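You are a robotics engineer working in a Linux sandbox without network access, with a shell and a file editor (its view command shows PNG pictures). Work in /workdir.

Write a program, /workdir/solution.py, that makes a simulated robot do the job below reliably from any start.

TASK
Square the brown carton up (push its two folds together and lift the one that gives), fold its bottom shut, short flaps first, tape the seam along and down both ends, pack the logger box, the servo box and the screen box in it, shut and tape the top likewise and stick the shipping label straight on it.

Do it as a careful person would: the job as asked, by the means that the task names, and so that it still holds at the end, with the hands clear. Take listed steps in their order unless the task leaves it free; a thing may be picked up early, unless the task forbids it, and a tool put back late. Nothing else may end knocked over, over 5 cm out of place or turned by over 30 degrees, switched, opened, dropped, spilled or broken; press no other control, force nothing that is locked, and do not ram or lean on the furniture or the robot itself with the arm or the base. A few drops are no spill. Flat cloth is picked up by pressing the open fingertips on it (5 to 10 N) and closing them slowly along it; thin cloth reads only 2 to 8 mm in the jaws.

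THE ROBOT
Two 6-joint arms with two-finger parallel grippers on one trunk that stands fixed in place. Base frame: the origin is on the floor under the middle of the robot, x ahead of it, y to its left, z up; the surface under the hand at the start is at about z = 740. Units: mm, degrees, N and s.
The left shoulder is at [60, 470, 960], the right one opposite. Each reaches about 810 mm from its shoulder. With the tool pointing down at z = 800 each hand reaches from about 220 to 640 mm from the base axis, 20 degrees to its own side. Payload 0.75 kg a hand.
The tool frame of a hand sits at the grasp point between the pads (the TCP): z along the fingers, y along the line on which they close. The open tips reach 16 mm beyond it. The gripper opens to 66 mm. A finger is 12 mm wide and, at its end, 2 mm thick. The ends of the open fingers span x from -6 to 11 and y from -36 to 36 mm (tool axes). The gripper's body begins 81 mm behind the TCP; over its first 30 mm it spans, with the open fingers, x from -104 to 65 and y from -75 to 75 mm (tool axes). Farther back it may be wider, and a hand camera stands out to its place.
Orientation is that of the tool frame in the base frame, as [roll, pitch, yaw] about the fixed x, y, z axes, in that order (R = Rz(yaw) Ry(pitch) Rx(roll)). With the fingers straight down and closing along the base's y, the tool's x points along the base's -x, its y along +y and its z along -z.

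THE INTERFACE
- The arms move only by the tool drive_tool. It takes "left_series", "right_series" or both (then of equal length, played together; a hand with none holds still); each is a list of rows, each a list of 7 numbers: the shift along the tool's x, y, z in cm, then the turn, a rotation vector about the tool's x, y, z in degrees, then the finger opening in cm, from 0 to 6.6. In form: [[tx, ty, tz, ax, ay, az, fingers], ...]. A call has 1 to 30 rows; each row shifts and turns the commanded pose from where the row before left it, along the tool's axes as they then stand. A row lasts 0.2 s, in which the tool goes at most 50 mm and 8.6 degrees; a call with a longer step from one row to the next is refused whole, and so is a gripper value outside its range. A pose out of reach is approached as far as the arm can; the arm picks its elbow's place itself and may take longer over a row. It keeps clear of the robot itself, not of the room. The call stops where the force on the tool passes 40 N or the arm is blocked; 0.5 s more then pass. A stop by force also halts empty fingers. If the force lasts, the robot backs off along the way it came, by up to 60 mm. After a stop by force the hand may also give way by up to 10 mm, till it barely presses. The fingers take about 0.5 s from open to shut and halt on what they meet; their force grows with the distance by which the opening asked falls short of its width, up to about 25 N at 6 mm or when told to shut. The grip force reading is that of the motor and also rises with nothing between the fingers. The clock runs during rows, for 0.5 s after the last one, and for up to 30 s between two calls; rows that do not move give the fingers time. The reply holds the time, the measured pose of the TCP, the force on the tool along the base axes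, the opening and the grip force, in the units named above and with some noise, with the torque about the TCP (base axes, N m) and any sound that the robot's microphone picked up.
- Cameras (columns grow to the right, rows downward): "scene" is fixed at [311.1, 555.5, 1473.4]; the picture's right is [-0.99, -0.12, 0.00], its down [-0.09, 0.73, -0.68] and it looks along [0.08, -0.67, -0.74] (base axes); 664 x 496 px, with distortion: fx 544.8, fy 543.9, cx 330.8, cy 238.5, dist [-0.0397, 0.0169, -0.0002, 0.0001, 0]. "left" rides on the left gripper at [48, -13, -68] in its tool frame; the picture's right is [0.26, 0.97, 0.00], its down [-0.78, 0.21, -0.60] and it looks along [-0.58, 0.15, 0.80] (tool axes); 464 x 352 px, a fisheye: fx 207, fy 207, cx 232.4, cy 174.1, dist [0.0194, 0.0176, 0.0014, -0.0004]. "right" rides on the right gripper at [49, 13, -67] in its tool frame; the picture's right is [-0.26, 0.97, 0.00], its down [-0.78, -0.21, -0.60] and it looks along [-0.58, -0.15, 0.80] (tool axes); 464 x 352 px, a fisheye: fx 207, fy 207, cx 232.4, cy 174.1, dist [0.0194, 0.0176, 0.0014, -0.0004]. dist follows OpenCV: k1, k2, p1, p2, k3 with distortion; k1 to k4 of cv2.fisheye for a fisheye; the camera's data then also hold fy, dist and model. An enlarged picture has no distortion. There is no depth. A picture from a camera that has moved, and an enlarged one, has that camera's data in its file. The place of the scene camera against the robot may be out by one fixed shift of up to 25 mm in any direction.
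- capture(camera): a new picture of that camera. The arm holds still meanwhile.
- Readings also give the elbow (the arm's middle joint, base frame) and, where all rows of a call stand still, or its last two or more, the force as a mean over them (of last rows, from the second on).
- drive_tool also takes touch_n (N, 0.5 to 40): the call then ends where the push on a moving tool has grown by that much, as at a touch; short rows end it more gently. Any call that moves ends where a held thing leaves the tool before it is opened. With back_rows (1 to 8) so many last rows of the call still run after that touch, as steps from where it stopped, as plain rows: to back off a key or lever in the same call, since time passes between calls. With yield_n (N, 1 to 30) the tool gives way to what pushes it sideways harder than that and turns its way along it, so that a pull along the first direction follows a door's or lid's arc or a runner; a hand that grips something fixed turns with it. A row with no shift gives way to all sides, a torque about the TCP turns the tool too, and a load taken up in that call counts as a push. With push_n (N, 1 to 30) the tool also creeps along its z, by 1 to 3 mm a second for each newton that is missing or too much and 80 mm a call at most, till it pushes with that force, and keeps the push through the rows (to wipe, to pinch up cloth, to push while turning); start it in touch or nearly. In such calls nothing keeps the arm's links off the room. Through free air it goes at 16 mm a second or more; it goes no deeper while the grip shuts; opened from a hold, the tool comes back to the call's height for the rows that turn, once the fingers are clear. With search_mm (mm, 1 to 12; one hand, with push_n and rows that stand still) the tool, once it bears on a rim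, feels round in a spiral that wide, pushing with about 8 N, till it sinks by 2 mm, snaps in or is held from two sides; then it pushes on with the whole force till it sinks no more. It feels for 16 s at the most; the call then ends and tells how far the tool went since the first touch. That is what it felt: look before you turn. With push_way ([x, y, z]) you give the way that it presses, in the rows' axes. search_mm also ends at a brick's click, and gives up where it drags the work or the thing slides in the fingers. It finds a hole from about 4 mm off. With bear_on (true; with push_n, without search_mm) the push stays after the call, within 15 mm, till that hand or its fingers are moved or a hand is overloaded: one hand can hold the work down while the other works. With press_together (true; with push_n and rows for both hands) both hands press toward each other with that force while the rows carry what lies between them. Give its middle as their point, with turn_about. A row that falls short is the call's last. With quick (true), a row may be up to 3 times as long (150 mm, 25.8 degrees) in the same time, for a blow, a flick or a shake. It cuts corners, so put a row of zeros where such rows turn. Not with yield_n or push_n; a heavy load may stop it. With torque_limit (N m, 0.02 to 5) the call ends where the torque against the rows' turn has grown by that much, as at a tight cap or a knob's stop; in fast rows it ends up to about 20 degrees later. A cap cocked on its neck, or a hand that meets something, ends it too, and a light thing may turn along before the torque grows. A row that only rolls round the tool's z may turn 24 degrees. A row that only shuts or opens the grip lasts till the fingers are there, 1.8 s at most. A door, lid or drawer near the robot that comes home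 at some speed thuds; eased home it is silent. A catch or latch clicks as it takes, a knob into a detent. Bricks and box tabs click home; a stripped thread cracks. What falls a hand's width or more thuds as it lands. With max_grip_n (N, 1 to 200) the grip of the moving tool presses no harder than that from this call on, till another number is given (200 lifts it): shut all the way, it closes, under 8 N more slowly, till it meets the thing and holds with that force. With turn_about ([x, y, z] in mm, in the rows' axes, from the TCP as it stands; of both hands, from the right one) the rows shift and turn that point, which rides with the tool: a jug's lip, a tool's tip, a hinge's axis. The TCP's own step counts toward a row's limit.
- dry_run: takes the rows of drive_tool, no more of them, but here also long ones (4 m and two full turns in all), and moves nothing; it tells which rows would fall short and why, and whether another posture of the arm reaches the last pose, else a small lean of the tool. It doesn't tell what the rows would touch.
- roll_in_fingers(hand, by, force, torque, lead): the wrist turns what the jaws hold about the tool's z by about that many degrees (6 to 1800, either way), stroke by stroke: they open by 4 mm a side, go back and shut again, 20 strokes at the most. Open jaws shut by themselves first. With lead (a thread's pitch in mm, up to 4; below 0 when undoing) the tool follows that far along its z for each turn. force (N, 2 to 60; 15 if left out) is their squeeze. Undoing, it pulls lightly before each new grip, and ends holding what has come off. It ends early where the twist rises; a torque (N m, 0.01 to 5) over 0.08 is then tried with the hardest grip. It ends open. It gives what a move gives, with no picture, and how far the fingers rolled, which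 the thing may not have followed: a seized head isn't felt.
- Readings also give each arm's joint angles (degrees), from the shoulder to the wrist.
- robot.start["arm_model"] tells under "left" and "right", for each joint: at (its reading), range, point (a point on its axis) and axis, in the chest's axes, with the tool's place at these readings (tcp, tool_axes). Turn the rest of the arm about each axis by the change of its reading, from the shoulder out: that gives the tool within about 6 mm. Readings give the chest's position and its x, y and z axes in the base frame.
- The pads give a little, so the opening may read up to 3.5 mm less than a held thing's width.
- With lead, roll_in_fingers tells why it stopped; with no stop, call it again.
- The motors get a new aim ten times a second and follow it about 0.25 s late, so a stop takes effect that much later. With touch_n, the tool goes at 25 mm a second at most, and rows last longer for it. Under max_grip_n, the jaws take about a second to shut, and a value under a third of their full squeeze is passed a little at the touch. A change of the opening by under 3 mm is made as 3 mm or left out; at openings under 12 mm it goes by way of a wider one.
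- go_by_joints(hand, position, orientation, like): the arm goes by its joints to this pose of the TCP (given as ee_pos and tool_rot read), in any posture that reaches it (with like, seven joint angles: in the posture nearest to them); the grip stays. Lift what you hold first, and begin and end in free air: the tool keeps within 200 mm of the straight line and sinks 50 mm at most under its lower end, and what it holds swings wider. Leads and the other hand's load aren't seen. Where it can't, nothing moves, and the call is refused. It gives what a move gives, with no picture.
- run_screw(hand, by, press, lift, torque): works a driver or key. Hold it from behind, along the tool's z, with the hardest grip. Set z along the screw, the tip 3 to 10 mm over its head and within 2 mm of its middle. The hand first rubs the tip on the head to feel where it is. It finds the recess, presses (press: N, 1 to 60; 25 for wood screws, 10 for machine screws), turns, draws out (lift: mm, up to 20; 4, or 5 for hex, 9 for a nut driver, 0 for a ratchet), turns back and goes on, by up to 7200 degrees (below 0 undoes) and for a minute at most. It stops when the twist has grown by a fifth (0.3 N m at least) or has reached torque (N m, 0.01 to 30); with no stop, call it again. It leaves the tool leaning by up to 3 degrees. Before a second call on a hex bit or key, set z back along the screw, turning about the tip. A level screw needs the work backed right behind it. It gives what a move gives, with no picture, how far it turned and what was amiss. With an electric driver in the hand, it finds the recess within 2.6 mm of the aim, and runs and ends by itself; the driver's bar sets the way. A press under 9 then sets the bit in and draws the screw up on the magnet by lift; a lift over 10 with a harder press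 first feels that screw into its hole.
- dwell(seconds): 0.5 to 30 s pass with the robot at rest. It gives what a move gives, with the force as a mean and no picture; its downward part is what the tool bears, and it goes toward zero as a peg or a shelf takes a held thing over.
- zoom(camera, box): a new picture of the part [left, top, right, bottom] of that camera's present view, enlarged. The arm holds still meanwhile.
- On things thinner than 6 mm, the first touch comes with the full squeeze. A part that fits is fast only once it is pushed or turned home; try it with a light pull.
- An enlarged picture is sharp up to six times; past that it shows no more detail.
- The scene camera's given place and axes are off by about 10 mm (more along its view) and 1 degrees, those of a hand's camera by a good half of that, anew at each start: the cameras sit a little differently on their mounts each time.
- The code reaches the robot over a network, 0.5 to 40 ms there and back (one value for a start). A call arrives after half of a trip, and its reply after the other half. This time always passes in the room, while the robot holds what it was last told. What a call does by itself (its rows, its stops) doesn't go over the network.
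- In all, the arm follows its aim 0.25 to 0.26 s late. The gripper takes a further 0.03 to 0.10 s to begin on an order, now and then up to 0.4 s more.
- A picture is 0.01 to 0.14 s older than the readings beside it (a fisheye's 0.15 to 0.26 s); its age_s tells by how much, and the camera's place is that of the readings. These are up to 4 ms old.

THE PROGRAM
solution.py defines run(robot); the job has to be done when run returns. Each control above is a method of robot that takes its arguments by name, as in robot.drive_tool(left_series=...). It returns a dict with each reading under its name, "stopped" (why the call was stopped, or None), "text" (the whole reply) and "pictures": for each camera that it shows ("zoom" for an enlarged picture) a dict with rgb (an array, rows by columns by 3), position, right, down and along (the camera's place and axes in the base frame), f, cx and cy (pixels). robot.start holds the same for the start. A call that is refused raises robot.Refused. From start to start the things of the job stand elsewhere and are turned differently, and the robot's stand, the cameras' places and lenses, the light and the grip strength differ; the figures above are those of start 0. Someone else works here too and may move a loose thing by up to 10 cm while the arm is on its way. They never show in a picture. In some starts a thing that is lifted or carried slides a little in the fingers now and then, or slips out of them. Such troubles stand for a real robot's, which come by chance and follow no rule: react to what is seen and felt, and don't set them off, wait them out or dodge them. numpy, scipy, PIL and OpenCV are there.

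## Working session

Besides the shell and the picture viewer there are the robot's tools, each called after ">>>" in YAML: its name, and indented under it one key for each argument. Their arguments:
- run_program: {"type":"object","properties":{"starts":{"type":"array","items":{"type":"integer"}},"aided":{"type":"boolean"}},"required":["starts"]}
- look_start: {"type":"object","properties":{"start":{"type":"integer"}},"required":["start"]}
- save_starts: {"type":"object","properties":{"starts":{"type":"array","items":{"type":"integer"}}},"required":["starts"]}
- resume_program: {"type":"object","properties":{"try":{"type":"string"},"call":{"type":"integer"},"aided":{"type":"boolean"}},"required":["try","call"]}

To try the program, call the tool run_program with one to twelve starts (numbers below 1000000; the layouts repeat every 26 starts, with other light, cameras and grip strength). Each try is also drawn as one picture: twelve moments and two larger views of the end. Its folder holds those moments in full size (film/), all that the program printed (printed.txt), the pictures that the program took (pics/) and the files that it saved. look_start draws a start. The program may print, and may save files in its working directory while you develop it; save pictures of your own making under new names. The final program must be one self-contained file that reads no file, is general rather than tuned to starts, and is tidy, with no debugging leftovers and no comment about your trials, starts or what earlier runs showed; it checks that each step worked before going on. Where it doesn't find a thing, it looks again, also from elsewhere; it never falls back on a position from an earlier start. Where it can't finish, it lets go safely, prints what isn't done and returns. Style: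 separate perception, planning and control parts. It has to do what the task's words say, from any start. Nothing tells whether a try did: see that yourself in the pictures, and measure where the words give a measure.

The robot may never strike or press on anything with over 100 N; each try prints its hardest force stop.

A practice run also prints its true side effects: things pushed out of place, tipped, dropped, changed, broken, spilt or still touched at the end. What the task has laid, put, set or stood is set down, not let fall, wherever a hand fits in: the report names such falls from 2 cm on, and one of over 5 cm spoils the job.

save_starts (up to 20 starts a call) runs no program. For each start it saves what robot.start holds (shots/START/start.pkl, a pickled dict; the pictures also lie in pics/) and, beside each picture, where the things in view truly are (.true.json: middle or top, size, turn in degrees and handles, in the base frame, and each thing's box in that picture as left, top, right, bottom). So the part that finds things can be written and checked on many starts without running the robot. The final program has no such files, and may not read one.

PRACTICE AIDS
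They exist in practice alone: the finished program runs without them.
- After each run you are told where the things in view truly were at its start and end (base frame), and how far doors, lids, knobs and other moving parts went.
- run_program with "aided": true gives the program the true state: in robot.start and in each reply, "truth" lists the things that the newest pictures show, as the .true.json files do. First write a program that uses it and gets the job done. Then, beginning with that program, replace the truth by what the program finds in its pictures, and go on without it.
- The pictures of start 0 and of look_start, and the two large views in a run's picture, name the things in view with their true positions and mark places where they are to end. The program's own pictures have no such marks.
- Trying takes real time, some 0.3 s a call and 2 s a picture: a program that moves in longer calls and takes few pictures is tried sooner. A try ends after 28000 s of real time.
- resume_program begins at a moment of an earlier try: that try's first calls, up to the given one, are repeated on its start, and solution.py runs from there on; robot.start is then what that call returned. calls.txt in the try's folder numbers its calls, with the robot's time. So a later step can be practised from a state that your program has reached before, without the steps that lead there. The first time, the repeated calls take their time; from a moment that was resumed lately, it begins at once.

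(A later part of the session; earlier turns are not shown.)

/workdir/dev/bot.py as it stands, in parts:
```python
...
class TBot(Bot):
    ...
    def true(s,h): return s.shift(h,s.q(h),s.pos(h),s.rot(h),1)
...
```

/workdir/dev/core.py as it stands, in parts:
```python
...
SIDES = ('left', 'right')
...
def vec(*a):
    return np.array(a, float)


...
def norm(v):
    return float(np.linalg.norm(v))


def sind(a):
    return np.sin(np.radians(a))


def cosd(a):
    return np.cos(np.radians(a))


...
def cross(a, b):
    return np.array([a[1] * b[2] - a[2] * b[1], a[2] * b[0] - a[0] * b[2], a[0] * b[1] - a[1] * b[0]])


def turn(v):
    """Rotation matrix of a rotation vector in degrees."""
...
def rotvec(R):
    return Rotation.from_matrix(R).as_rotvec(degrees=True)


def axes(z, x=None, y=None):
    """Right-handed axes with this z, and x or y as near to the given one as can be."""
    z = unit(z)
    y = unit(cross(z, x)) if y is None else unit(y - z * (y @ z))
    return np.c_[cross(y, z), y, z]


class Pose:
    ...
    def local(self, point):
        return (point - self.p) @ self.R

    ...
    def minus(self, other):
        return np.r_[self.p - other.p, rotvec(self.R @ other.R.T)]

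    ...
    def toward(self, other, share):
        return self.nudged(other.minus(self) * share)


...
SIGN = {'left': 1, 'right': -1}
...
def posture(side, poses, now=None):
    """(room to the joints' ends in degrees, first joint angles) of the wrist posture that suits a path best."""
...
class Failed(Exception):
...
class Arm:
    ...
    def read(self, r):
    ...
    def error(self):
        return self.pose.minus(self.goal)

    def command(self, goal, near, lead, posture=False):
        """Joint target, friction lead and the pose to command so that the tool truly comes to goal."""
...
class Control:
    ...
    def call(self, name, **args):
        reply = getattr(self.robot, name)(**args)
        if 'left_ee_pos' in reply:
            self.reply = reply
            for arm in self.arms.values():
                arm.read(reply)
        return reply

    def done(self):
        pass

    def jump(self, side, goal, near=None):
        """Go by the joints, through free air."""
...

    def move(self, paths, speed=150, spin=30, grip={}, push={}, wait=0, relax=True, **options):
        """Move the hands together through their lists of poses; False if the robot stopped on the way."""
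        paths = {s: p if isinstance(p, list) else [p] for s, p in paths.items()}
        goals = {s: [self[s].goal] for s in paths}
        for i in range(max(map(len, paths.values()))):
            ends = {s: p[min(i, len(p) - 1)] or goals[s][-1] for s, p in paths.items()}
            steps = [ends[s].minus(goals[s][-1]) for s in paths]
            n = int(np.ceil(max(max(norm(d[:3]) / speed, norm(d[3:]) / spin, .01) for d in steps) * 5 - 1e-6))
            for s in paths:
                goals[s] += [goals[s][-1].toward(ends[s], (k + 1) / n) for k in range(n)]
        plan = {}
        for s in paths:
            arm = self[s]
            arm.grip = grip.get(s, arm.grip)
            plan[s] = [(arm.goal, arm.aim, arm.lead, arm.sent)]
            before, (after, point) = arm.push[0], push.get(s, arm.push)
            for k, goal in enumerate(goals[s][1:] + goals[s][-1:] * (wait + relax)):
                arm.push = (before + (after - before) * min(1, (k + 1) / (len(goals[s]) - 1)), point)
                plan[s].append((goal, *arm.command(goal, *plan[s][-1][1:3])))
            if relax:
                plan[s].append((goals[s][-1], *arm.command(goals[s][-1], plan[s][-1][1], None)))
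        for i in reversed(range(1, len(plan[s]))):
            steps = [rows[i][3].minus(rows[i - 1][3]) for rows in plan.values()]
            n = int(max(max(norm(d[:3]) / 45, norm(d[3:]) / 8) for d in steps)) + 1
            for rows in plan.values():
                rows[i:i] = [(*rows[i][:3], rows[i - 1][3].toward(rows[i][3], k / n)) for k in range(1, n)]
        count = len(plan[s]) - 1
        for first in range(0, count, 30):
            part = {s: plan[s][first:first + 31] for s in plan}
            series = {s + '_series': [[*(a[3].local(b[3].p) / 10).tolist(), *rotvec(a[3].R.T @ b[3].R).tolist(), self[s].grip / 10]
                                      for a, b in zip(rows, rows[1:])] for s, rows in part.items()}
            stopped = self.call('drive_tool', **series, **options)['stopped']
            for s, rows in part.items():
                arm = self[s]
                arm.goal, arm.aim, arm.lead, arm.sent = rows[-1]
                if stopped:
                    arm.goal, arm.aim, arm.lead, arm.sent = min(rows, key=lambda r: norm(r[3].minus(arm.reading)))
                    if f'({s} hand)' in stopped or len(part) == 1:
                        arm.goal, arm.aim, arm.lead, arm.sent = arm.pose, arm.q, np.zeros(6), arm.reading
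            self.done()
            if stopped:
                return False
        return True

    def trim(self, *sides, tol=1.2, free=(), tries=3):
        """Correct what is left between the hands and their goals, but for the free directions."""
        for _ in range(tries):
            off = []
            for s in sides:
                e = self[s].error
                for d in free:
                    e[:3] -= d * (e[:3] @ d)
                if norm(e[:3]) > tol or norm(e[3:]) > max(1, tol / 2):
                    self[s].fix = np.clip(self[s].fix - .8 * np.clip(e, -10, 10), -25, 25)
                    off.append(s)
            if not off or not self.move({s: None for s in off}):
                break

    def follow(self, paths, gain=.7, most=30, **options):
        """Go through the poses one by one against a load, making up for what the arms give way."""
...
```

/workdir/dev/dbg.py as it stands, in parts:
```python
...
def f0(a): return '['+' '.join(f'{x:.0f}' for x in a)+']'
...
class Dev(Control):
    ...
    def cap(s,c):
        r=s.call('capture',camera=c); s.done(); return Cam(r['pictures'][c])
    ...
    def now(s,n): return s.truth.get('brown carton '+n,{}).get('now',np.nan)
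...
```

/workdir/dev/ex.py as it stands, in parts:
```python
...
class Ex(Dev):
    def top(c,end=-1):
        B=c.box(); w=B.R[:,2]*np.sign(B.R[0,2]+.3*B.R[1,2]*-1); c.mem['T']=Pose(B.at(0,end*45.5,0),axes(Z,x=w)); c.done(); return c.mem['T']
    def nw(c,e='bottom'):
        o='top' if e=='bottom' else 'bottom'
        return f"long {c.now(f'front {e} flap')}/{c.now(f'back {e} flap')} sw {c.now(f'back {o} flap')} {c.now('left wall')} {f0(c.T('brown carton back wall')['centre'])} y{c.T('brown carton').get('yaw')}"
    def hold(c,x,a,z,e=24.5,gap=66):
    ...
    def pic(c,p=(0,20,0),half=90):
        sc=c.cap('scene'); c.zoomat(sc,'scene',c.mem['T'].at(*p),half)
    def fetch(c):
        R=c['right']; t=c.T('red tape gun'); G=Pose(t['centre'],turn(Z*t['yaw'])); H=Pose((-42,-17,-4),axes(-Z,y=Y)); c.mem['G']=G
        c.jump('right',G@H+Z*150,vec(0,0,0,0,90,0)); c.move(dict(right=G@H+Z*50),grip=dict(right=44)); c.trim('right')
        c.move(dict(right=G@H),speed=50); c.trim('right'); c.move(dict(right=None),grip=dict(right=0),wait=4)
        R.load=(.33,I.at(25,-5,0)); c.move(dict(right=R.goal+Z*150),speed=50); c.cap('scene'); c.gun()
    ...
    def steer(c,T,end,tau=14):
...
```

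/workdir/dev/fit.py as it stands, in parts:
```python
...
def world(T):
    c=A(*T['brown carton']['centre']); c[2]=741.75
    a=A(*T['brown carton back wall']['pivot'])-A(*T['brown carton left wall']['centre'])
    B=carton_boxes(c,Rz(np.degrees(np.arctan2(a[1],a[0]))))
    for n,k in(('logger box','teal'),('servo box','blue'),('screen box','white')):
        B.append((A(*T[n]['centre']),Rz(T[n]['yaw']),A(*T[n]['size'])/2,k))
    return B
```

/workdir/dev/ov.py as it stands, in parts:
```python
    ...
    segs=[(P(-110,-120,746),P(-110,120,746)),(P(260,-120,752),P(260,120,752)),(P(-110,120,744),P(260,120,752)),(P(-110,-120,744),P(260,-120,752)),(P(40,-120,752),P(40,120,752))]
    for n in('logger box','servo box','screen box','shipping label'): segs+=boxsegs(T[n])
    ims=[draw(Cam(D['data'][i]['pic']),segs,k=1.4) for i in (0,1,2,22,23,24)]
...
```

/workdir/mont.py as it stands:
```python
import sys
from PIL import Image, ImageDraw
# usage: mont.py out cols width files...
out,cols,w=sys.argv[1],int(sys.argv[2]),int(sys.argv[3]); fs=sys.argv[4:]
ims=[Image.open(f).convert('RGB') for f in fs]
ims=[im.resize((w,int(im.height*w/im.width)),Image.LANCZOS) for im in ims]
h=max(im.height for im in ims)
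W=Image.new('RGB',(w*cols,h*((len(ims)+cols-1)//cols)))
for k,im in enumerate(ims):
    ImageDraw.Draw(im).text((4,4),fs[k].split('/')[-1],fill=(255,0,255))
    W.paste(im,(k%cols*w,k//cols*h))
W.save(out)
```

```bash
cd /workdir && ls shots/0 shots/0/pics && python3 - <<'E'
import json,glob,numpy as np,cv2
T=json.load(open(glob.glob('shots/0/pics/*scene.true.json')[0]))['things']
for t in T:
    if 'carton ' not in t['name']: print({k:v for k,v in t.items() if k!='box'})
S=.26
tiles=[]
for s in range(26):
    th={}
    for f in glob.glob(f'shots/{s}/pics/*.true.json'):
        for t in json.load(open(f))['things']: th[t['name']]=t
    im=np.full((int(700*S),int(1100*S),3),255,np.uint8)
    px=lambda p:np.c_[(400-p[:,1])*S,(800-p[:,0])*S].astype(np.int32)
    def rect(c,sz,yaw,col,fill=True):
        a=np.radians(yaw); R=np.array([[np.cos(a),-np.sin(a)],[np.sin(a),np.cos(a)]])
        P=np.array([(-1,-1),(1,-1),(1,1),(-1,1)])*np.array(sz[:2])/2@R.T+c[:2]
        (cv2.fillPoly(im,[px(P)],col) if fill else cv2.polylines(im,[px(P)],True,col))
    for n,t in th.items():
        col={'logger box':(150,150,0),'servo box':(200,60,0),'screen box':(170,170,170),'label feeder':(40,40,40),'red tape gun':(0,0,220),'shipping label':(200,0,200)}.get(n)
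        if col: rect(np.array(t['centre']),t['size'],t.get('yaw',0),col)
    c=th['brown carton']; a=np.radians(c['yaw']); rect(np.array(c['centre'][:2])+75*np.array([np.cos(a),np.sin(a)]),(370,241),c['yaw'],(90,150,200))
    rect(np.array([325,0.]),(157,227),0,(0,160,0),False); rect(np.array([318,-120.]),(157,227),-42,(0,160,0),False)
    cv2.line(im,*map(tuple,px(np.array([[190,400],[190,-700.]])).tolist()),(0,0,0))
    cv2.putText(im,str(s),(3,14),0,.5,(0,0,0)); cv2.rectangle(im,(0,0),(im.shape[1]-1,im.shape[0]-1),(0,0,0)); tiles.append(im)
tiles+=[tiles[0]*0]*4
cv2.imwrite('tmp/lay.png',np.vstack([np.hstack(tiles[i:i+5]) for i in range(0,30,5)]))
E
```

```text
shots/0:
pics
start.pkl

shots/0/pics:
000_left.json
000_left.png
000_left.true.json
000_right.json
000_right.png
000_right.true.json
000_scene.json
000_scene.png
000_scene.true.json
{'name': 'brown carton', 'centre': [324.0, -44.0, 742.0], 'size': [220.0, 91.0, 4.0], 'yaw': -94.0, 'tilt': 0, 'foot_top_z': [740.0, 743.0]}
{'name': 'logger box', 'centre': [542.0, 143.0, 760.0], 'size': [55.0, 120.0, 40.0], 'yaw': -27.0, 'tilt': 0, 'foot_top_z': [740.0, 780.0]}
{'name': 'servo box', 'centre': [605.0, -196.0, 757.0], 'size': [50.0, 75.0, 34.0], 'yaw': 141.0, 'tilt': 0, 'foot_top_z': [740.0, 774.0]}
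{'name': 'screen box', 'centre': [520.0, -31.0, 755.0], 'size': [80.0, 50.0, 30.0], 'yaw': 75.0, 'tilt': 0, 'foot_top_z': [740.0, 770.0]}
{'name': 'shipping label', 'centre': [539.0, -321.0, 815.0], 'size': [76.0, 114.0, 0.0], 'yaw': -87.0, 'tilt': 0, 'foot_top_z': [814.0, 816.0]}
{'name': 'label feeder', 'centre': [565.0, -320.0, 777.0], 'size': [120.0, 118.0, 75.0], 'yaw': -87.0, 'tilt': 0, 'foot_top_z': [740.0, 815.0]}
{'name': 'red tape gun', 'centre': [458.0, -501.0, 769.0], 'size': [307.0, 125.0, 58.0], 'yaw': 3.0, 'tilt': 0, 'foot_top_z': [740.0, 798.0], 'handles': [[366.0, -523.0, 769.0]]}Traceback (most recent call last):
  File "<stdin>", line 20, in <module>
KeyError: 'brown carton'
```

View /workdir/tmp/lay.png

```text
The path /workdir/tmp/lay.png does not exist. Please provide a valid path.
```

```bash
cd /workdir && cat > tmp/lay.py <<'E'
import json,glob,numpy as np,cv2
S=.26
tiles=[]
for s in range(26):
    th={}
    for f in glob.glob(f'shots/{s}/pics/*.true.json'):
        for t in json.load(open(f))['things']: th[t['name']]=t
    im=np.full((int(700*S),int(1100*S),3),255,np.uint8)
    px=lambda p:np.c_[(400-p[:,1])*S,(800-p[:,0])*S].astype(np.int32)
    def rect(c,sz,yaw,col,fill=True):
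        a=np.radians(yaw); R=np.array([[np.cos(a),-np.sin(a)],[np.sin(a),np.cos(a)]])
        P=np.array([(-1,-1),(1,-1),(1,1),(-1,1)])*np.array(sz[:2])/2@R.T+c[:2]
        (cv2.fillPoly(im,[px(P)],col) if fill else cv2.polylines(im,[px(P)],True,col))
    for n,t in th.items():
        col={'logger box':(150,150,0),'servo box':(200,60,0),'screen box':(170,170,170),'label feeder':(40,40,40),'red tape gun':(0,0,220),'shipping label':(200,0,200)}.get(n)
        if col: rect(np.array(t['centre']),t['size'],t.get('yaw',0),col)
    c=th.get('brown carton back wall'); a=np.radians(c['yaw']); u=np.array([np.cos(a),np.sin(a)]); u*=-np.sign(u[1]); rect(np.array(c['centre'][:2])-75*u,(370,241),c['yaw'],(90,150,200))
    rect(np.array([325,0.]),(157,227),0,(0,160,0),False); rect(np.array([318,-120.]),(157,227),-42,(0,160,0),False)
    cv2.line(im,*map(tuple,px(np.array([[190,400],[190,-700.]])).tolist()),(0,0,0))
    cv2.putText(im,str(s),(3,14),0,.5,(0,0,0)); cv2.rectangle(im,(0,0),(im.shape[1]-1,im.shape[0]-1),(0,0,0)); tiles.append(im)
tiles+=[tiles[0]*0]*4
cv2.imwrite('tmp/lay.png',np.vstack([np.hstack(tiles[i:i+5]) for i in range(0,30,5)]))
E
python3 tmp/lay.py
```

```text
Traceback (most recent call last):
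  File "/workdir/tmp/lay.py", line 17, in <module>
    c=th.get('brown carton back wall'); a=np.radians(c['yaw']); u=np.array([np.cos(a),np.sin(a)]); u*=-np.sign(u[1]); rect(np.array(c['centre'][:2])-75*u,(370,241),c['yaw'],(90,150,200))
                                                     ~^^^^^^^
KeyError: 'yaw'
```

View /workdir/tmp/lay.png

```text
The path /workdir/tmp/lay.png does not exist. Please provide a valid path.
```

```bash
cd /workdir && python3 - <<'E'
s=open('tmp/lay.py').read()
a=s.index("    c=th.get('brown carton back wall')"); b=s.index("    rect(np.array([325")
s=s[:a]+"""    g=lambda n:np.array(th['brown carton '+n]['centre'][:2]) if 'brown carton '+n in th else None
    u=g('back wall')-g('left wall'); u/=np.linalg.norm(u); rect(g('back wall')-75*u,(370,241),np.degrees(np.arctan2(u[1],u[0])),(90,150,200))
"""+s[b:]
open('tmp/lay.py','w').write(s)
E
python3 tmp/lay.py
```

```text
(no output)
```

View /workdir/tmp/lay.png

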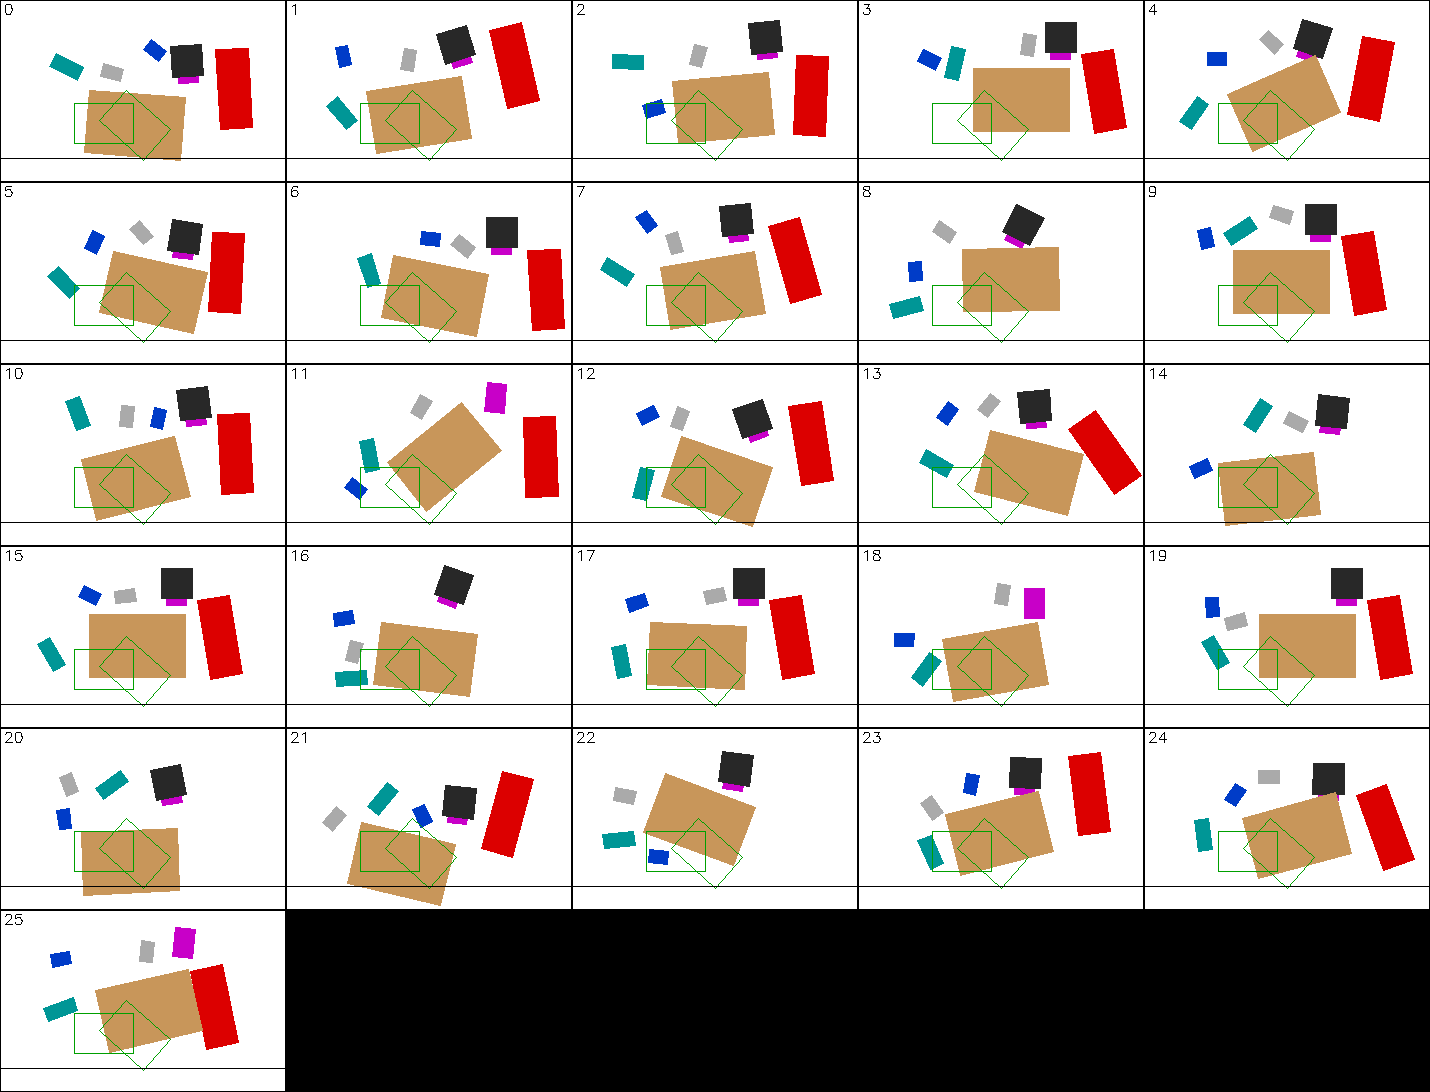

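```bash
cd /workdir
python3 - <<'E'
s=open('dev/core.py').read()
a=s.index("    def move(self"); b=s.index("    def trim(")
s=s[:a]+'''    def move(self, paths, speed=150, spin=30, grip={}, push={}, wait=0, relax=True, **options):
        """Move the hands together through their lists of poses; False if the robot stopped on the way."""
        paths = {s: p if isinstance(p, list) else [p] for s, p in paths.items()}
        goals = {s: [self[s].goal] for s in paths}
        for i in range(max(map(len, paths.values()))):
            ends = {s: p[min(i, len(p) - 1)] or goals[s][-1] for s, p in paths.items()}
            steps = [ends[s].minus(goals[s][-1]) for s in paths]
            n = int(np.ceil(max(max(norm(d[:3]) / speed, norm(d[3:]) / spin, .01) for d in steps) * 5 - 1e-6))
            for s in paths:
                goals[s] += [goals[s][-1].toward(ends[s], (k + 1) / n) for k in range(n)]
        plan = {}
        for s in paths:
            arm = self[s]
            arm.grip = grip.get(s, arm.grip)
            plan[s] = [(arm.goal, arm.aim, arm.lead, arm.sent)]
            before, (after, point) = arm.push[0], push.get(s, arm.push)
            for k, goal in enumerate(goals[s][1:] + goals[s][-1:] * (wait + relax)):
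                arm.push = (before + (after - before) * min(1, (k + 1) / (len(goals[s]) - 1)), point)
                plan[s].append((goal, *arm.command(goal, *plan[s][-1][1:3])))
            if relax:
                plan[s].append((goals[s][-1], *arm.command(goals[s][-1], plan[s][-1][1], None)))
        return self.play(plan, options)

    def play(self, plan, options, tries=3):
        """Send each hand's list of (goal, joints, lead, command), which begins with its present state."""
        lists = list(plan.values())
        for i in reversed(range(1, len(lists[0]))):
            steps = [rows[i][3].minus(rows[i - 1][3]) for rows in lists]
            n = int(max(max(norm(d[:3]) / 45, norm(d[3:]) / 8) for d in steps)) + 1
            for rows in lists:
                rows[i:i] = [(*rows[i][:3], rows[i - 1][3].toward(rows[i][3], k / n)) for k in range(1, n)]
        for first in range(0, len(lists[0]) - 1, 30):
            part = {s: rows[first:first + 31] for s, rows in plan.items()}
            series = {s + '_series': [[*(a[3].local(b[3].p) / 10).tolist(), *rotvec(a[3].R.T @ b[3].R).tolist(), self[s].grip / 10]
                                      for a, b in zip(rows, rows[1:])] for s, rows in part.items()}
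            stopped = self.call('drive_tool', **series, **options)['stopped']
            reached = len(part[s := next(iter(part))]) - 1
            if stopped:
                reached = min(range(reached + 1), key=lambda k: sum(norm(rows[k][3].minus(self[s].reading)) for s, rows in part.items()))
            for s, rows in part.items():
                arm = self[s]
                arm.goal, arm.aim, arm.lead, arm.sent = rows[reached]
                if stopped and (f'({s} hand)' in stopped or len(part) == 1):
                    arm.goal, arm.aim, arm.lead, arm.sent = arm.pose, arm.q, np.zeros(6), arm.reading
            self.done()
            if stopped and 'left the tool' in stopped and tries:
                rest = {s: [(self[s].goal, self[s].aim, self[s].lead, self[s].sent)] + rows[first + reached:] for s, rows in plan.items()}
                return self.play(rest, options, tries - 1)
            if stopped:
                return False
        return True

'''+s[b:]
open('dev/core.py','w').write(s)
E
cat > dev/job.py <<'E'
from ex import *
HALF_LENGTH, HALF_WIDTH, FLAP = 111.75, 76.75, 75.0
NO_PUSH = (np.zeros(3), 16 * Z)
DESK = lambda z: Pose((325, 0, z))
BENCH = lambda z: Pose((318, -120, z), turn(-42 * Z))


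def finger(point, R, y=0, back=0):
    """Tool pose with these axes that puts the point of a finger, y from the middle and back from its end, at point."""
    return Pose(point - R @ vec(0, y, 16 - back), R)


def flap_point(side, angle, r=FLAP, a=0, off=0):
    """Point on the outer face of the near (-1) or far (1) long flap, r from its crease and a along the seam."""
    return vec(side * (HALF_WIDTH - r * sind(angle) + (1.75 + off) * cosd(angle)), a, r * cosd(angle) + (1.75 + off) * sind(angle))


def across(slope):
    """Axes of the left hand when it points over the near long wall, sloping down."""
    return axes(X * cosd(slope) - Z * sind(slope), x=Y)


def iron(point, back, slope=23):
    """The open left hand with the outer face of its lower finger lying level on point."""
    return finger(point, across(slope), -35 - .4 * back, back)


def pinch(side, a, b, z, lean, roll, gap):
    """A hand at its end of the opening: the inner finger on the short flap, the outer one beyond the near flap."""
    out, up = SIGN[side] * Y, Z * cosd(roll) + X * sind(roll)
    R = axes(-up * cosd(lean) - out * sind(lean), x=-out)
    return finger(vec(-b, SIGN[side] * a, z) - (gap / 2 + 2) * cross(Y, up), R)


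PINCH = [(135, 56, 56, 32, 38, 66), (116, 56, 55, 30, 38, 66), (106, 57, 54, 28, 38, 66), (95, 58, 49, 26, 38, 66),
         (85, 60, 44, 24, 38, 66), (77, 61, 35, 22, 38, 66), (70, 62, 27, 20, 38, 66), (66, 62, 18, 20, 38, 66),
         (63, 62, 8, 20, 38, 66), (60, 63, -3, 20, 38, 66), (58, 67, -4, 20, 40, 60), (57, 71, -4, 20, 41, 50),
         (56, 73, -4, 20, 42, 40), (55, 73, -4, 20, 43, 29), (54, 73, -4, 20, 44, 19), (52, 73, -4, 20, 46, 9)]


class Job(Ex):
    end = 'bottom'

    def st(c, tag='', hs=SIDES):
        e = c.mem.get('end', 'bottom')
        print(f'[{c.n}]', tag, f"sh {c.now(f'left {e} flap'):.0f}/{c.now(f'right {e} flap'):.0f}", c.nw(e), *[f'{h[0]}:F{f0(c[h].force)} e{f0(c[h].error[:3])} x{f0(c[h].fix[:3])}' for h in hs])

    def opening(c):
        return c.top(-1 if c.mem.get('end', 'bottom') == 'bottom' else 1)

    def enter(c, side, path, grip=None):
        """Go to the first pose of path by the joints, in the posture that suits the whole path."""
        if grip is not None and grip != c[side].grip:
            c.move({side: None}, grip={side: grip}, relax=False)
        room, q = posture(side, path)
        print('   enter', side, round(room), q)
        c.jump(side, path[0], q)

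    def ease(c, *sides):
        for s in sides:
            c[s].fix, c[s].push = np.zeros(6), NO_PUSH

    def fold_short_flaps(c, T):
        for s in SIDES:
            c.enter(s, [T @ pinch(s, 160, 56, 110, 32, 38, 66)] + [T @ pinch(s, *p) for p in PINCH], 66)
        c.move({s: [T @ pinch(s, 160, 56, 70, 32, 38, 66), T @ pinch(s, *PINCH[0])] for s in SIDES})
        c.trim(*SIDES)
        c.cap('scene')
        for k, p in enumerate(PINCH[1:]):
            if not c.follow({s: [T @ pinch(s, *p)] for s in SIDES}, speed=60, grip={s: p[5] for s in SIDES}):
                raise Failed('the short flaps jam')
            if k % 2 == 0: c.st(p[:3])

    def leave_pinch(c, side, T):
        c.ease(side)
        g, out = c[side].goal, SIGN[side] * T.R[:, 1]
        z = g.R[:, 2]
        g = g + g.R[:, 1] * np.sign(g.R[2, 1]) * 7 - z * 4
        c.move({side: g}, grip={side: 32}, speed=25, wait=1)
        c.move({side: g - z * 28}, speed=60)
        g = g - z * 36
        c.move({side: [g + out * 50, g + out * 120 + Z * 15, g + out * 140 + Z * 100]}, speed=100)

    def fold_near_flap(c, T):
        press = lambda angle, lift=0: T @ iron(flap_point(-1, angle, a=25) + Z * lift, 20)
        c.leave_pinch('left', T)
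        c.enter('left', [press(39, 80) + T.R[:, 1] * 130, press(39, 30), press(39), press(90)], 66)
        c.move(dict(left=[press(39, 30), press(39, 10)]))
        c.trim('left')
        c.move(dict(left=press(41)), push=dict(left=(-7 * Z, vec(0, -43, 0))), speed=30, relax=False); c.st('held')
        c.leave_pinch('right', T)
        for angle in range(50, 91, 10):
            c.follow(dict(left=[press(angle)]), speed=60); c.st(angle, ['left'])
        c.call('dwell', seconds=15)
        c.ease('left')
        c.move(dict(left=[press(70), press(55), press(45, 10), press(45, 60)]), speed=50)
        c.move(dict(left=press(45, 100) + T.R[:, 1] * 130))

    def shut_long_flaps(c, T):
        pin = lambda angle, off=0: T @ finger(flap_point(-1, angle, 55, -40, off), across(40 + .0 * angle), -2)
        upright = axes(-Z, x=-Y)
        hook = lambda angle, off=0: T @ finger(flap_point(1, angle, 59, 70, off), upright, 18 * upright[0, 1])
        hold = lambda x, lift=0: T @ iron(vec(x, -40, 2 + lift), 0, 24.7)
        c.enter('left', [pin(45, 20) + Z * 100, pin(45), pin(90), hold(38)], 0)
        c.enter('right', [hook(0, 10) + Z * 100, hook(0), hook(45), hook(90)], 36)
        c.move(dict(left=pin(45, 14), right=hook(0, 10) + Z * 30))
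        c.trim(*SIDES); c.cap('scene')
        for angle in range(45, 91, 15):
            c.follow(dict(left=[pin(angle)]), speed=40); c.st(angle, ['left'])
        c.move(dict(left=None), push=dict(left=(-8 * Z, 16 * Z)), wait=1, relax=False); c.st('pinned')
        c.move(dict(right=hook(0, 10)), speed=60)
        for angle in range(0, 91, 10):
            c.follow(dict(right=[hook(angle)]), speed=50); c.st(angle, ['right'])
        c.move(dict(right=None), push=dict(right=(-8 * Z, 16 * Z)), wait=1, relax=False); c.st('both')
        c.ease('left')
        c.move(dict(left=pin(90, 30)), speed=60)
        c.move(dict(left=[hold(-30, 25), hold(38, 20)]), grip=dict(left=66), speed=100)
        c.trim('left')
        c.move(dict(left=hold(38)), push=dict(left=(-10 * Z, vec(0, -43, 0))), speed=30, relax=False); c.st('hold'); c.pic()
        c.ease('right')
        c.move(dict(right=[c['right'].goal + Z * 40, c['right'].goal + Z * 130 + T.R @ vec(90, 0, 0)]), speed=80); c.st('left only')
E
cat > solution.py <<'E'
import sys; sys.path.insert(0,'/workdir/dev')
from job import *
def run(robot):
    c=Job(robot,0)
    c.move({h:c[h].goal+Z*140+SIGN[h]*Y*30 for h in SIDES},grip=dict(left=66,right=66))
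    T=c.opening(); c.fold_short_flaps(T); c.fold_near_flap(T)
    T=c.opening(); c.steer(T,BENCH(T.p[2])); T=c.opening(); c.shut_long_flaps(T); c.opening()
E
```

```text
(no output)
```

>>> resume_program:
  try: "036_start0"
  call: 86
  aided: true

```text
start 0: the program ran to its end; ended at 236 s after 93 calls; force stops 2, the hardest at 46 N; side effects: parcel back bottom is still touched; parcel front bottom is still touched; picture: runs/071_start0/film.png
truly, at the start (base frame, mm): brown carton middle [324.0, -44.0, 742.0], turned -94.0 degrees; logger box middle [542.0, 143.0, 760.0], turned -27.0 degrees; brown carton inside top [284.0, -41.0, 818.0], turned -94.0 degrees; servo box middle [605.0, -196.0, 757.0], turned 141.0 degrees; screen box middle [520.0, -31.0, 755.0], turned 75.0 degrees; shipping label middle [539.0, -321.0, 815.0], turned -87.0 degrees; brown carton back top flap middle [396.0, -200.0, 751.0], turned to 0.0 degrees (shut 90.0, open 0.0); brown carton back wall middle [312.0, -194.0, 751.0], turned to 178.0 degrees (shut 90.0, open 0.0); brown carton back bottom flap middle [229.0, -187.0, 751.0], turned to 0.0 degrees (shut 90.0, open 0.0); brown carton front top flap middle [407.0, -51.0, 742.0], turned to 0.0 degrees (shut 90.0, open 0.0); label feeder middle [565.0, -320.0, 777.0], turned -87.0 degrees; brown carton left top flap middle [406.0, -15.0, 748.0], turned to 0.0 degrees (shut 90.0, open 0.0); brown carton left wall middle [327.0, -9.0, 748.0], turned to 2.0 degrees (shut 90.0, open 0.0); brown carton front bottom flap middle [240.0, -38.0, 742.0], turned to 0.0 degrees (shut 90.0, open 0.0); brown carton left bottom flap middle [247.0, -3.0, 748.0], turned to 0.0 degrees (shut 90.0, open 0.0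); red tape gun middle [458.0, -501.0, 769.0], turned 3.0 degrees
truly, at the end (base frame, mm): brown carton middle [226.0, -108.0, 861.0], turned -112.0 degrees; logger box middle [542.0, 143.0, 760.0], turned -27.0 degrees; brown carton inside top [298.0, -137.0, 899.0], turned -112.0 degrees; servo box middle [605.0, -196.0, 757.0], turned 141.0 degrees; screen box middle [520.0, -31.0, 755.0], turned 75.0 degrees; shipping label middle [539.0, -321.0, 815.0], turned -87.0 degrees; brown carton back bottom flap middle [365.0, -158.0, 941.0], turned to 11.5 degrees (shut 90.0, open 0.0); brown carton right bottom flap middle [270.0, -202.0, 901.0], turned to 89.7 degrees (shut 90.0, open 0.0); brown carton front bottom flap middle [262.0, -123.0, 906.0], turned to 89.9 degrees (shut 90.0, open 0.0); brown carton back wall middle [370.0, -160.0, 857.0], turned to 87.6 degrees (shut 90.0, open 0.0); brown carton left bottom flap middle [329.0, -67.0, 901.0], turned to 89.7 degrees (shut 90.0, open 0.0); brown carton right wall middle [256.0, -237.0, 859.0], turned to 92.4 degrees (shut 90.0, open 0.0); brown carton left wall middle [341.0, -30.0, 859.0], turned to 92.4 degrees (shut 90.0, open 0.0); brown carton back top flap middle [357.0, -154.0, 776.0], turned to 18.6 degrees (shut 90.0, open 0.0); brown carton right top flap middle [254.0, -236.0, 779.0], turned to 0.3 degrees (shut 90.0, open 0.0); brown carton front top flap middle [225.0, -107.0, 778.0], turned to 1.7 degrees (shut 90.0, open 0.0)
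truly, parts that move: brown carton back top flap turns from 90 (shut) to 0 (open) degrees: 0 at the start, -5 to 18.6 on the way, 18.6 at the end; brown carton back wall turns from 90 (shut) to 0 (open) degrees: 178 at the start, 87.6 to 178 on the way, 87.6 at the end; brown carton back bottom flap turns from 90 (shut) to 0 (open) degrees: 0 at the start, 0 to 58.8 on the way, 11.5 at the end; brown carton front top flap turns from 90 (shut) to 0 (open) degrees: 0 at the start, -2.7 to 17.7 on the way, 1.7 at the end; brown carton left top flap turns from 90 (shut) to 0 (open) degrees: 0 at the start, 0 to 0 on the way, -0 at the end; brown carton left wall turns from 90 (shut) to 0 (open) degrees: 2 at the start, 2 to 92.4 on the way, 92.4 at the end; brown carton front bottom flap turns from 90 (shut) to 0 (open) degrees: 0 at the start, 0 to 90.4 on the way, 89.9 at the end; brown carton left bottom flap turns from 90 (shut) to 0 (open) degrees: 0 at the start, 0 to 94.1 on the way, 89.7 at the end
861] y-131.0 l:F[-5 14 2] e[62 -1 3] x[-30 -22 -11]
[163] 60 sh 88/87 long 57.9/0.0 sw 1.2 88.6 [373 -171 861] y-131.0 l:F[-4 13 2] e[61 -0 4] x[-30 -22 -14]
[164] 75 sh 89/88 long 70.0/0.0 sw 0.8 88.5 [373 -170 861] y-131.0 l:F[-4 13 4] e[62 -1 3] x[-30 -21 -16]
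[165] 90 sh 89/89 long 83.8/0.0 sw 0.5 88.5 [372 -169 861] y-131.0 l:F[0 0 7] e[62 -1 -1] x[-30 -20 -15]
[166] pinned sh 90/90 long 88.6/0.0 sw 0.5 88.5 [369 -167 861] y-131.0 l:F[5 -18 -0] e[60 1 -8] x[-30 -20 -15] r:F[-3 -3 -2] e[0 -0 2] x[3 -2 -14]
[168] 0 sh 90/90 long 88.6/0.0 sw 0.5 88.5 [369 -167 862] y-131.0 r:F[7 8 -0] e[2 1 2] x[2 -2 -15]
[169] 10 sh 90/90 long 88.6/0.7 sw 0.5 88.5 [369 -167 862] y-131.0 r:F[16 16 4] e[2 -1 0] x[1 -1 -15]
[170] 20 sh 90/90 long 88.5/4.1 sw 0.5 88.3 [368 -167 861] y-131.0 r:F[17 15 5] e[6 -5 2] x[-4 2 -17]
[171] 30 sh 90/90 long 87.6/8.2 sw 0.2 88.3 [365 -164 861] y-131.0 r:F[11 5 8] e[8 -7 0] x[-9 7 -17]
[172] 40 sh 90/90 long 87.6/14.1 sw 0.1 88.2 [365 -164 861] y-131.0 r:F[6 -3 12] e[11 -8 2] x[-17 12 -18]
[173] 50 sh 90/90 long 87.6/37.1 sw -0.1 88.2 [365 -164 861] y-131.0 r:F[7 -2 9] e[5 -1 1] x[-20 13 -19]
[174] 60 sh 90/89 long 87.5/52.6 sw -0.2 87.6 [364 -163 861] y-131.0 r:F[7 -2 8] e[1 1 0] x[-21 12 -19]
[175] 70 sh 90/90 long 87.8/56.0 sw -0.3 87.6 [364 -163 861] y-130.0 r:F[10 0 20] e[3 -0 7] x[-23 12 -24]
[176] 80 sh 90/90 long 90.3/58.8 sw -0.3 87.7 [364 -163 861] y-131.0 r:F[9 -1 35] e[4 -1 15] x[-26 13 -30]
[177] STOP stopped in row 2 (right hand): the force on the tool passed its limit at 46 N (the readings are from after the
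[177] 90 sh 90/90 long 90.1/56.1 sw -0.3 87.7 [364 -163 861] y-131.0 r:F[-2 -4 0] e[0 0 0] x[-26 13 -30]
[178] both sh 90/90 long 90.4/58.3 sw -0.7 87.7 [363 -163 861] y-131.0 l:F[-2 2 1] e[54 3 -11] x[-30 -20 -15] r:F[16 7 34] e[2 1 -3] x[-26 13 -30]
[179] >> left hand out of reach, approached as far as the arm can: row 2 (row 2: the arm would meet the other arm; short by 13.0 mm and 4.0 degrees)
[180] STOP stopped in row 2 (right hand): the force on the tool passed its limit at 44 N (the readings are from after the
[181] hold sh 90/90 long 90.3/11.7 sw 18.6 92.4 [369 -159 857] y-112.0 l:F[-6 21 17] e[-4 0 -2] x[0 0 0] r:F[4 -1 5] e[13 -4 8] x[-26 13 -30]
[184] left only sh 90/90 long 89.9/11.5 sw 18.6 92.4 [370 -160 857] y-112.0 l:F[-4 15 17] e[-2 -0 -2] x[0 0 0] r:F[15 13 11] e[13 -20 44] x[0 0 0]
     box [298 -134 859] u[-0.38, -0.93, -0.0] v[-0.02, 0.01, -1.0] th92 bot(f,r,b,l) 90 90 12 90 top 2 0 19 - res 1.5
```

```bash
cd /workdir && cut -c1-200 runs/071_start0/printed.txt | head -42; ls runs/071_start0/pics
```

```text
resumed; match 0.41 call 92
     box [326 -3 861] u[0.02, -1.0, 0.0] v[0.0, -0.0, -1.0] th90 bot(f,r,b,l) 0 -0 0 0 top - -0 0 0 res 0.7
   enter left 36 [ 34.3   0.3 104.6  47.3  86.8 128.6]
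   enter right 35 [ 32.9   1.3 103.4  46.5  89.4 126.6]
[100] (116, 56, 55) sh 4/4 long 0.1/0.0 sw 0.3 89.5 [403 -2 861] y-89.0 l:F[-9 9 -2] e[2 2 -0] x[-1 -1 1] r:F[-8 -8 -1] e[0 -2 -1] x[-0 2 1]
[102] (95, 58, 49) sh 25/25 long 0.1/0.0 sw 0.3 89.5 [403 -2 861] y-89.0 l:F[-8 11 0] e[0 0 1] x[-4 -3 1] r:F[-9 -12 -1] e[3 -2 -1] x[-4 4 1]
[104] (77, 61, 35) sh 48/48 long 0.1/0.0 sw 0.3 91.1 [400 2 864] y-89.0 l:F[-7 11 -0] e[0 -1 2] x[-4 -3 -0] r:F[-8 -13 -1] e[1 -0 1] x[-6 5 1]
[106] (66, 62, 18) sh 68/69 long 0.1/0.0 sw 0.3 91.7 [398 4 864] y-89.0 l:F[-4 9 4] e[1 -1 0] x[-4 -2 -1] r:F[-8 -14 2] e[-0 1 0] x[-5 4 1]
[108] (60, 63, -3) sh 91/92 long 0.1/0.0 sw 0.3 90.9 [396 2 864] y-89.0 l:F[2 -1 7] e[-0 -0 0] x[-2 -1 -3] r:F[2 -1 8] e[-0 1 1] x[-4 2 -1]
[110] (57, 71, -4) sh 91/92 long 5.7/0.0 sw 0.5 87.6 [397 -7 861] y-89.0 l:F[-6 8 3] e[0 -1 1] x[-2 -1 -3] r:F[-8 -9 4] e[-2 2 1] x[-1 -1 -2]
[112] (55, 73, -4) sh 91/89 long 18.8/0.0 sw 5.0 87.4 [403 -7 861] y-89.0 l:F[-6 6 3] e[-0 -0 2] x[-2 0 -5] r:F[-7 -6 10] e[-2 2 2] x[2 -4 -6]
[114] (52, 73, -4) sh 93/94 long 38.8/0.0 sw 6.0 87.4 [404 -5 861] y-88.0 l:F[-9 10 3] e[0 0 -1] x[-1 -0 -3] r:F[-11 -10 8] e[-1 -1 -2] x[4 -4 -6]
   enter left 37 [ 77.8  -2.8 112.3 -71.1  72.6  14.3]
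[123] held sh 88/93 long 42.4/0.0 sw 6.4 87.4 [405 -5 861] y-88.0 l:F[-0 -2 9] e[0 -0 -1] x[-0 0 0] r:F[-3 -3 7] e[1 0 -2] x[4 -4 -6]
[127] 50 sh 89/85 long 52.3/0.0 sw 2.8 87.4 [403 -6 861] y-88.0 l:F[-1 -2 10] e[-1 -1 -2] x[1 1 2]
[128] 60 sh 89/87 long 62.6/0.0 sw 2.8 87.4 [403 -6 861] y-88.0 l:F[-2 -0 7] e[-1 -1 -2] x[2 1 4]
[129] 70 sh 89/88 long 72.3/0.0 sw 3.1 87.4 [404 -6 861] y-88.0 l:F[-1 -2 7] e[-1 -1 -2] x[3 1 5]
[130] 80 sh 89/89 long 80.2/0.0 sw 3.4 87.4 [404 -6 861] y-88.0 l:F[-2 -3 7] e[-2 -1 -0] x[4 2 5]
[131] 90 sh 90/90 long 88.9/0.0 sw 4.2 87.4 [405 -6 861] y-88.0 l:F[-3 -2 9] e[-1 -0 1] x[5 2 4]
     box [327 -5 861] u[0.03, -1.0, -0.0] v[0.0, 0.0, -1.0] th88 bot(f,r,b,l) 50 85 0 89 top -0 -0 - 0 res 1.0
left 2.615038207107367 [ 30.3  24.3 131.9 -65.7 -64.7  22.2]
right 8.045819328450017 [ 27.1  25.2 129.8 -72.4 -66.7  24.5]
[148] down | L [404 -24 884] e[-1 -1 -1 -0 -0 -0] F[22 -3 -4] g66 | R [232 -220 885] e[1 -3 -0 -0 0 -1] F[-4 -11 -8] g66
     box [317 -119 861] u[-0.66, -0.75, -0.0] v[0.0, 0.0, -1.0] th89 bot(f,r,b,l) 46 85 0 88 top 0 -0 1 0 res 1.3
   enter left 24 [ 81.9  24.8  66.3 -38.3  53.6 -36. ]
   enter right 12 [ 45.1  37.   29.9   0.  113.2  -3.6]
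[156] STOP stopped (left hand): the arm was blocked (hand on the other arm); the commanded pose is now the measured one
[162] 45 sh 88/86 long 48.2/0.0 sw 1.2 88.6 [373 -171 861] y-131.0 l:F[-5 14 2] e[62 -1 3] x[-30 -22 -11]
[163] 60 sh 88/87 long 57.9/0.0 sw 1.2 88.6 [373 -171 861] y-131.0 l:F[-4 13 2] e[61 -0 4] x[-30 -22 -14]
[164] 75 sh 89/88 long 70.0/0.0 sw 0.8 88.5 [373 -170 861] y-131.0 l:F[-4 13 4] e[62 -1 3] x[-30 -21 -16]
[165] 90 sh 89/89 long 83.8/0.0 sw 0.5 88.5 [372 -169 861] y-131.0 l:F[0 0 7] e[62 -1 -1] x[-30 -20 -15]
[166] pinned sh 90/90 long 88.6/0.0 sw 0.5 88.5 [369 -167 861] y-131.0 l:F[5 -18 -0] e[60 1 -8] x[-30 -20 -15] r:F[-3 -3 -2] e[0 -0 2] x[3 -2 -14]
[168] 0 sh 90/90 long 88.6/0.0 sw 0.5 88.5 [369 -167 862] y-131.0 r:F[7 8 -0] e[2 1 2] x[2 -2 -15]
[169] 10 sh 90/90 long 88.6/0.7 sw 0.5 88.5 [369 -167 862] y-131.0 r:F[16 16 4] e[2 -1 0] x[1 -1 -15]
[170] 20 sh 90/90 long 88.5/4.1 sw 0.5 88.3 [368 -167 861] y-131.0 r:F[17 15 5] e[6 -5 2] x[-4 2 -17]
[171] 30 sh 90/90 long 87.6/8.2 sw 0.2 88.3 [365 -164 861] y-131.0 r:F[11 5 8] e[8 -7 0] x[-9 7 -17]
[172] 40 sh 90/90 long 87.6/14.1 sw 0.1 88.2 [365 -164 861] y-131.0 r:F[6 -3 12] e[11 -8 2] x[-17 12 -18]
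[173] 50 sh 90/90 long 87.6/37.1 sw -0.1 88.2 [365 -164 861] y-131.0 r:F[7 -2 9] e[5 -1 1] x[-20 13 -19]
[174] 60 sh 90/89 long 87.5/52.6 sw -0.2 87.6 [364 -163 861] y-131.0 r:F[7 -2 8] e[1 1 0] x[-21 12 -19]
[175] 70 sh 90/90 long 87.8/56.0 sw -0.3 87.6 [364 -163 861] y-130.0 r:F[10 0 20] e[3 -0 7] x[-23 12 -24]
[176] 80 sh 90/90 long 90.3/58.8 sw -0.3 87.7 [364 -163 861] y-131.0 r:F[9 -1 35] e[4 -1 15] x[-26 13 -30]
[177] STOP stopped in row 2 (right hand): the force on the tool passed its limit at 46 N (the readings are from after the
104_scene.json
104_scene.png
106_scene.json
106_scene.png
112_scene.json
112_scene.png
154_scene.json
154_scene.png
173_scene.json
173_scene.png
183_scene.json
183_scene.png
205_scene.json
205_scene.png
206_zoom.json
206_zoom.png
208_scene.json
208_scene.png
```

```bash
cd /workdir && python3 mont.py tmp/m.png 2 660 runs/071_start0/pics/173_scene.png runs/071_start0/pics/183_scene.png; sed -n 168,190p runs/071_start0/calls.txt | cut -c1-130
```

```text
168 224.6 s drive_tool
169 225.6 s drive_tool
170 226.5 s drive_tool
171 227.3 s drive_tool
172 228.4 s drive_tool
173 229.4 s drive_tool
174 230.2 s drive_tool
175 232.5 s drive_tool
176 232.5 s capture
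177 232.6 s zoom
178 235.9 s drive_tool
179 235.9 s capture
```

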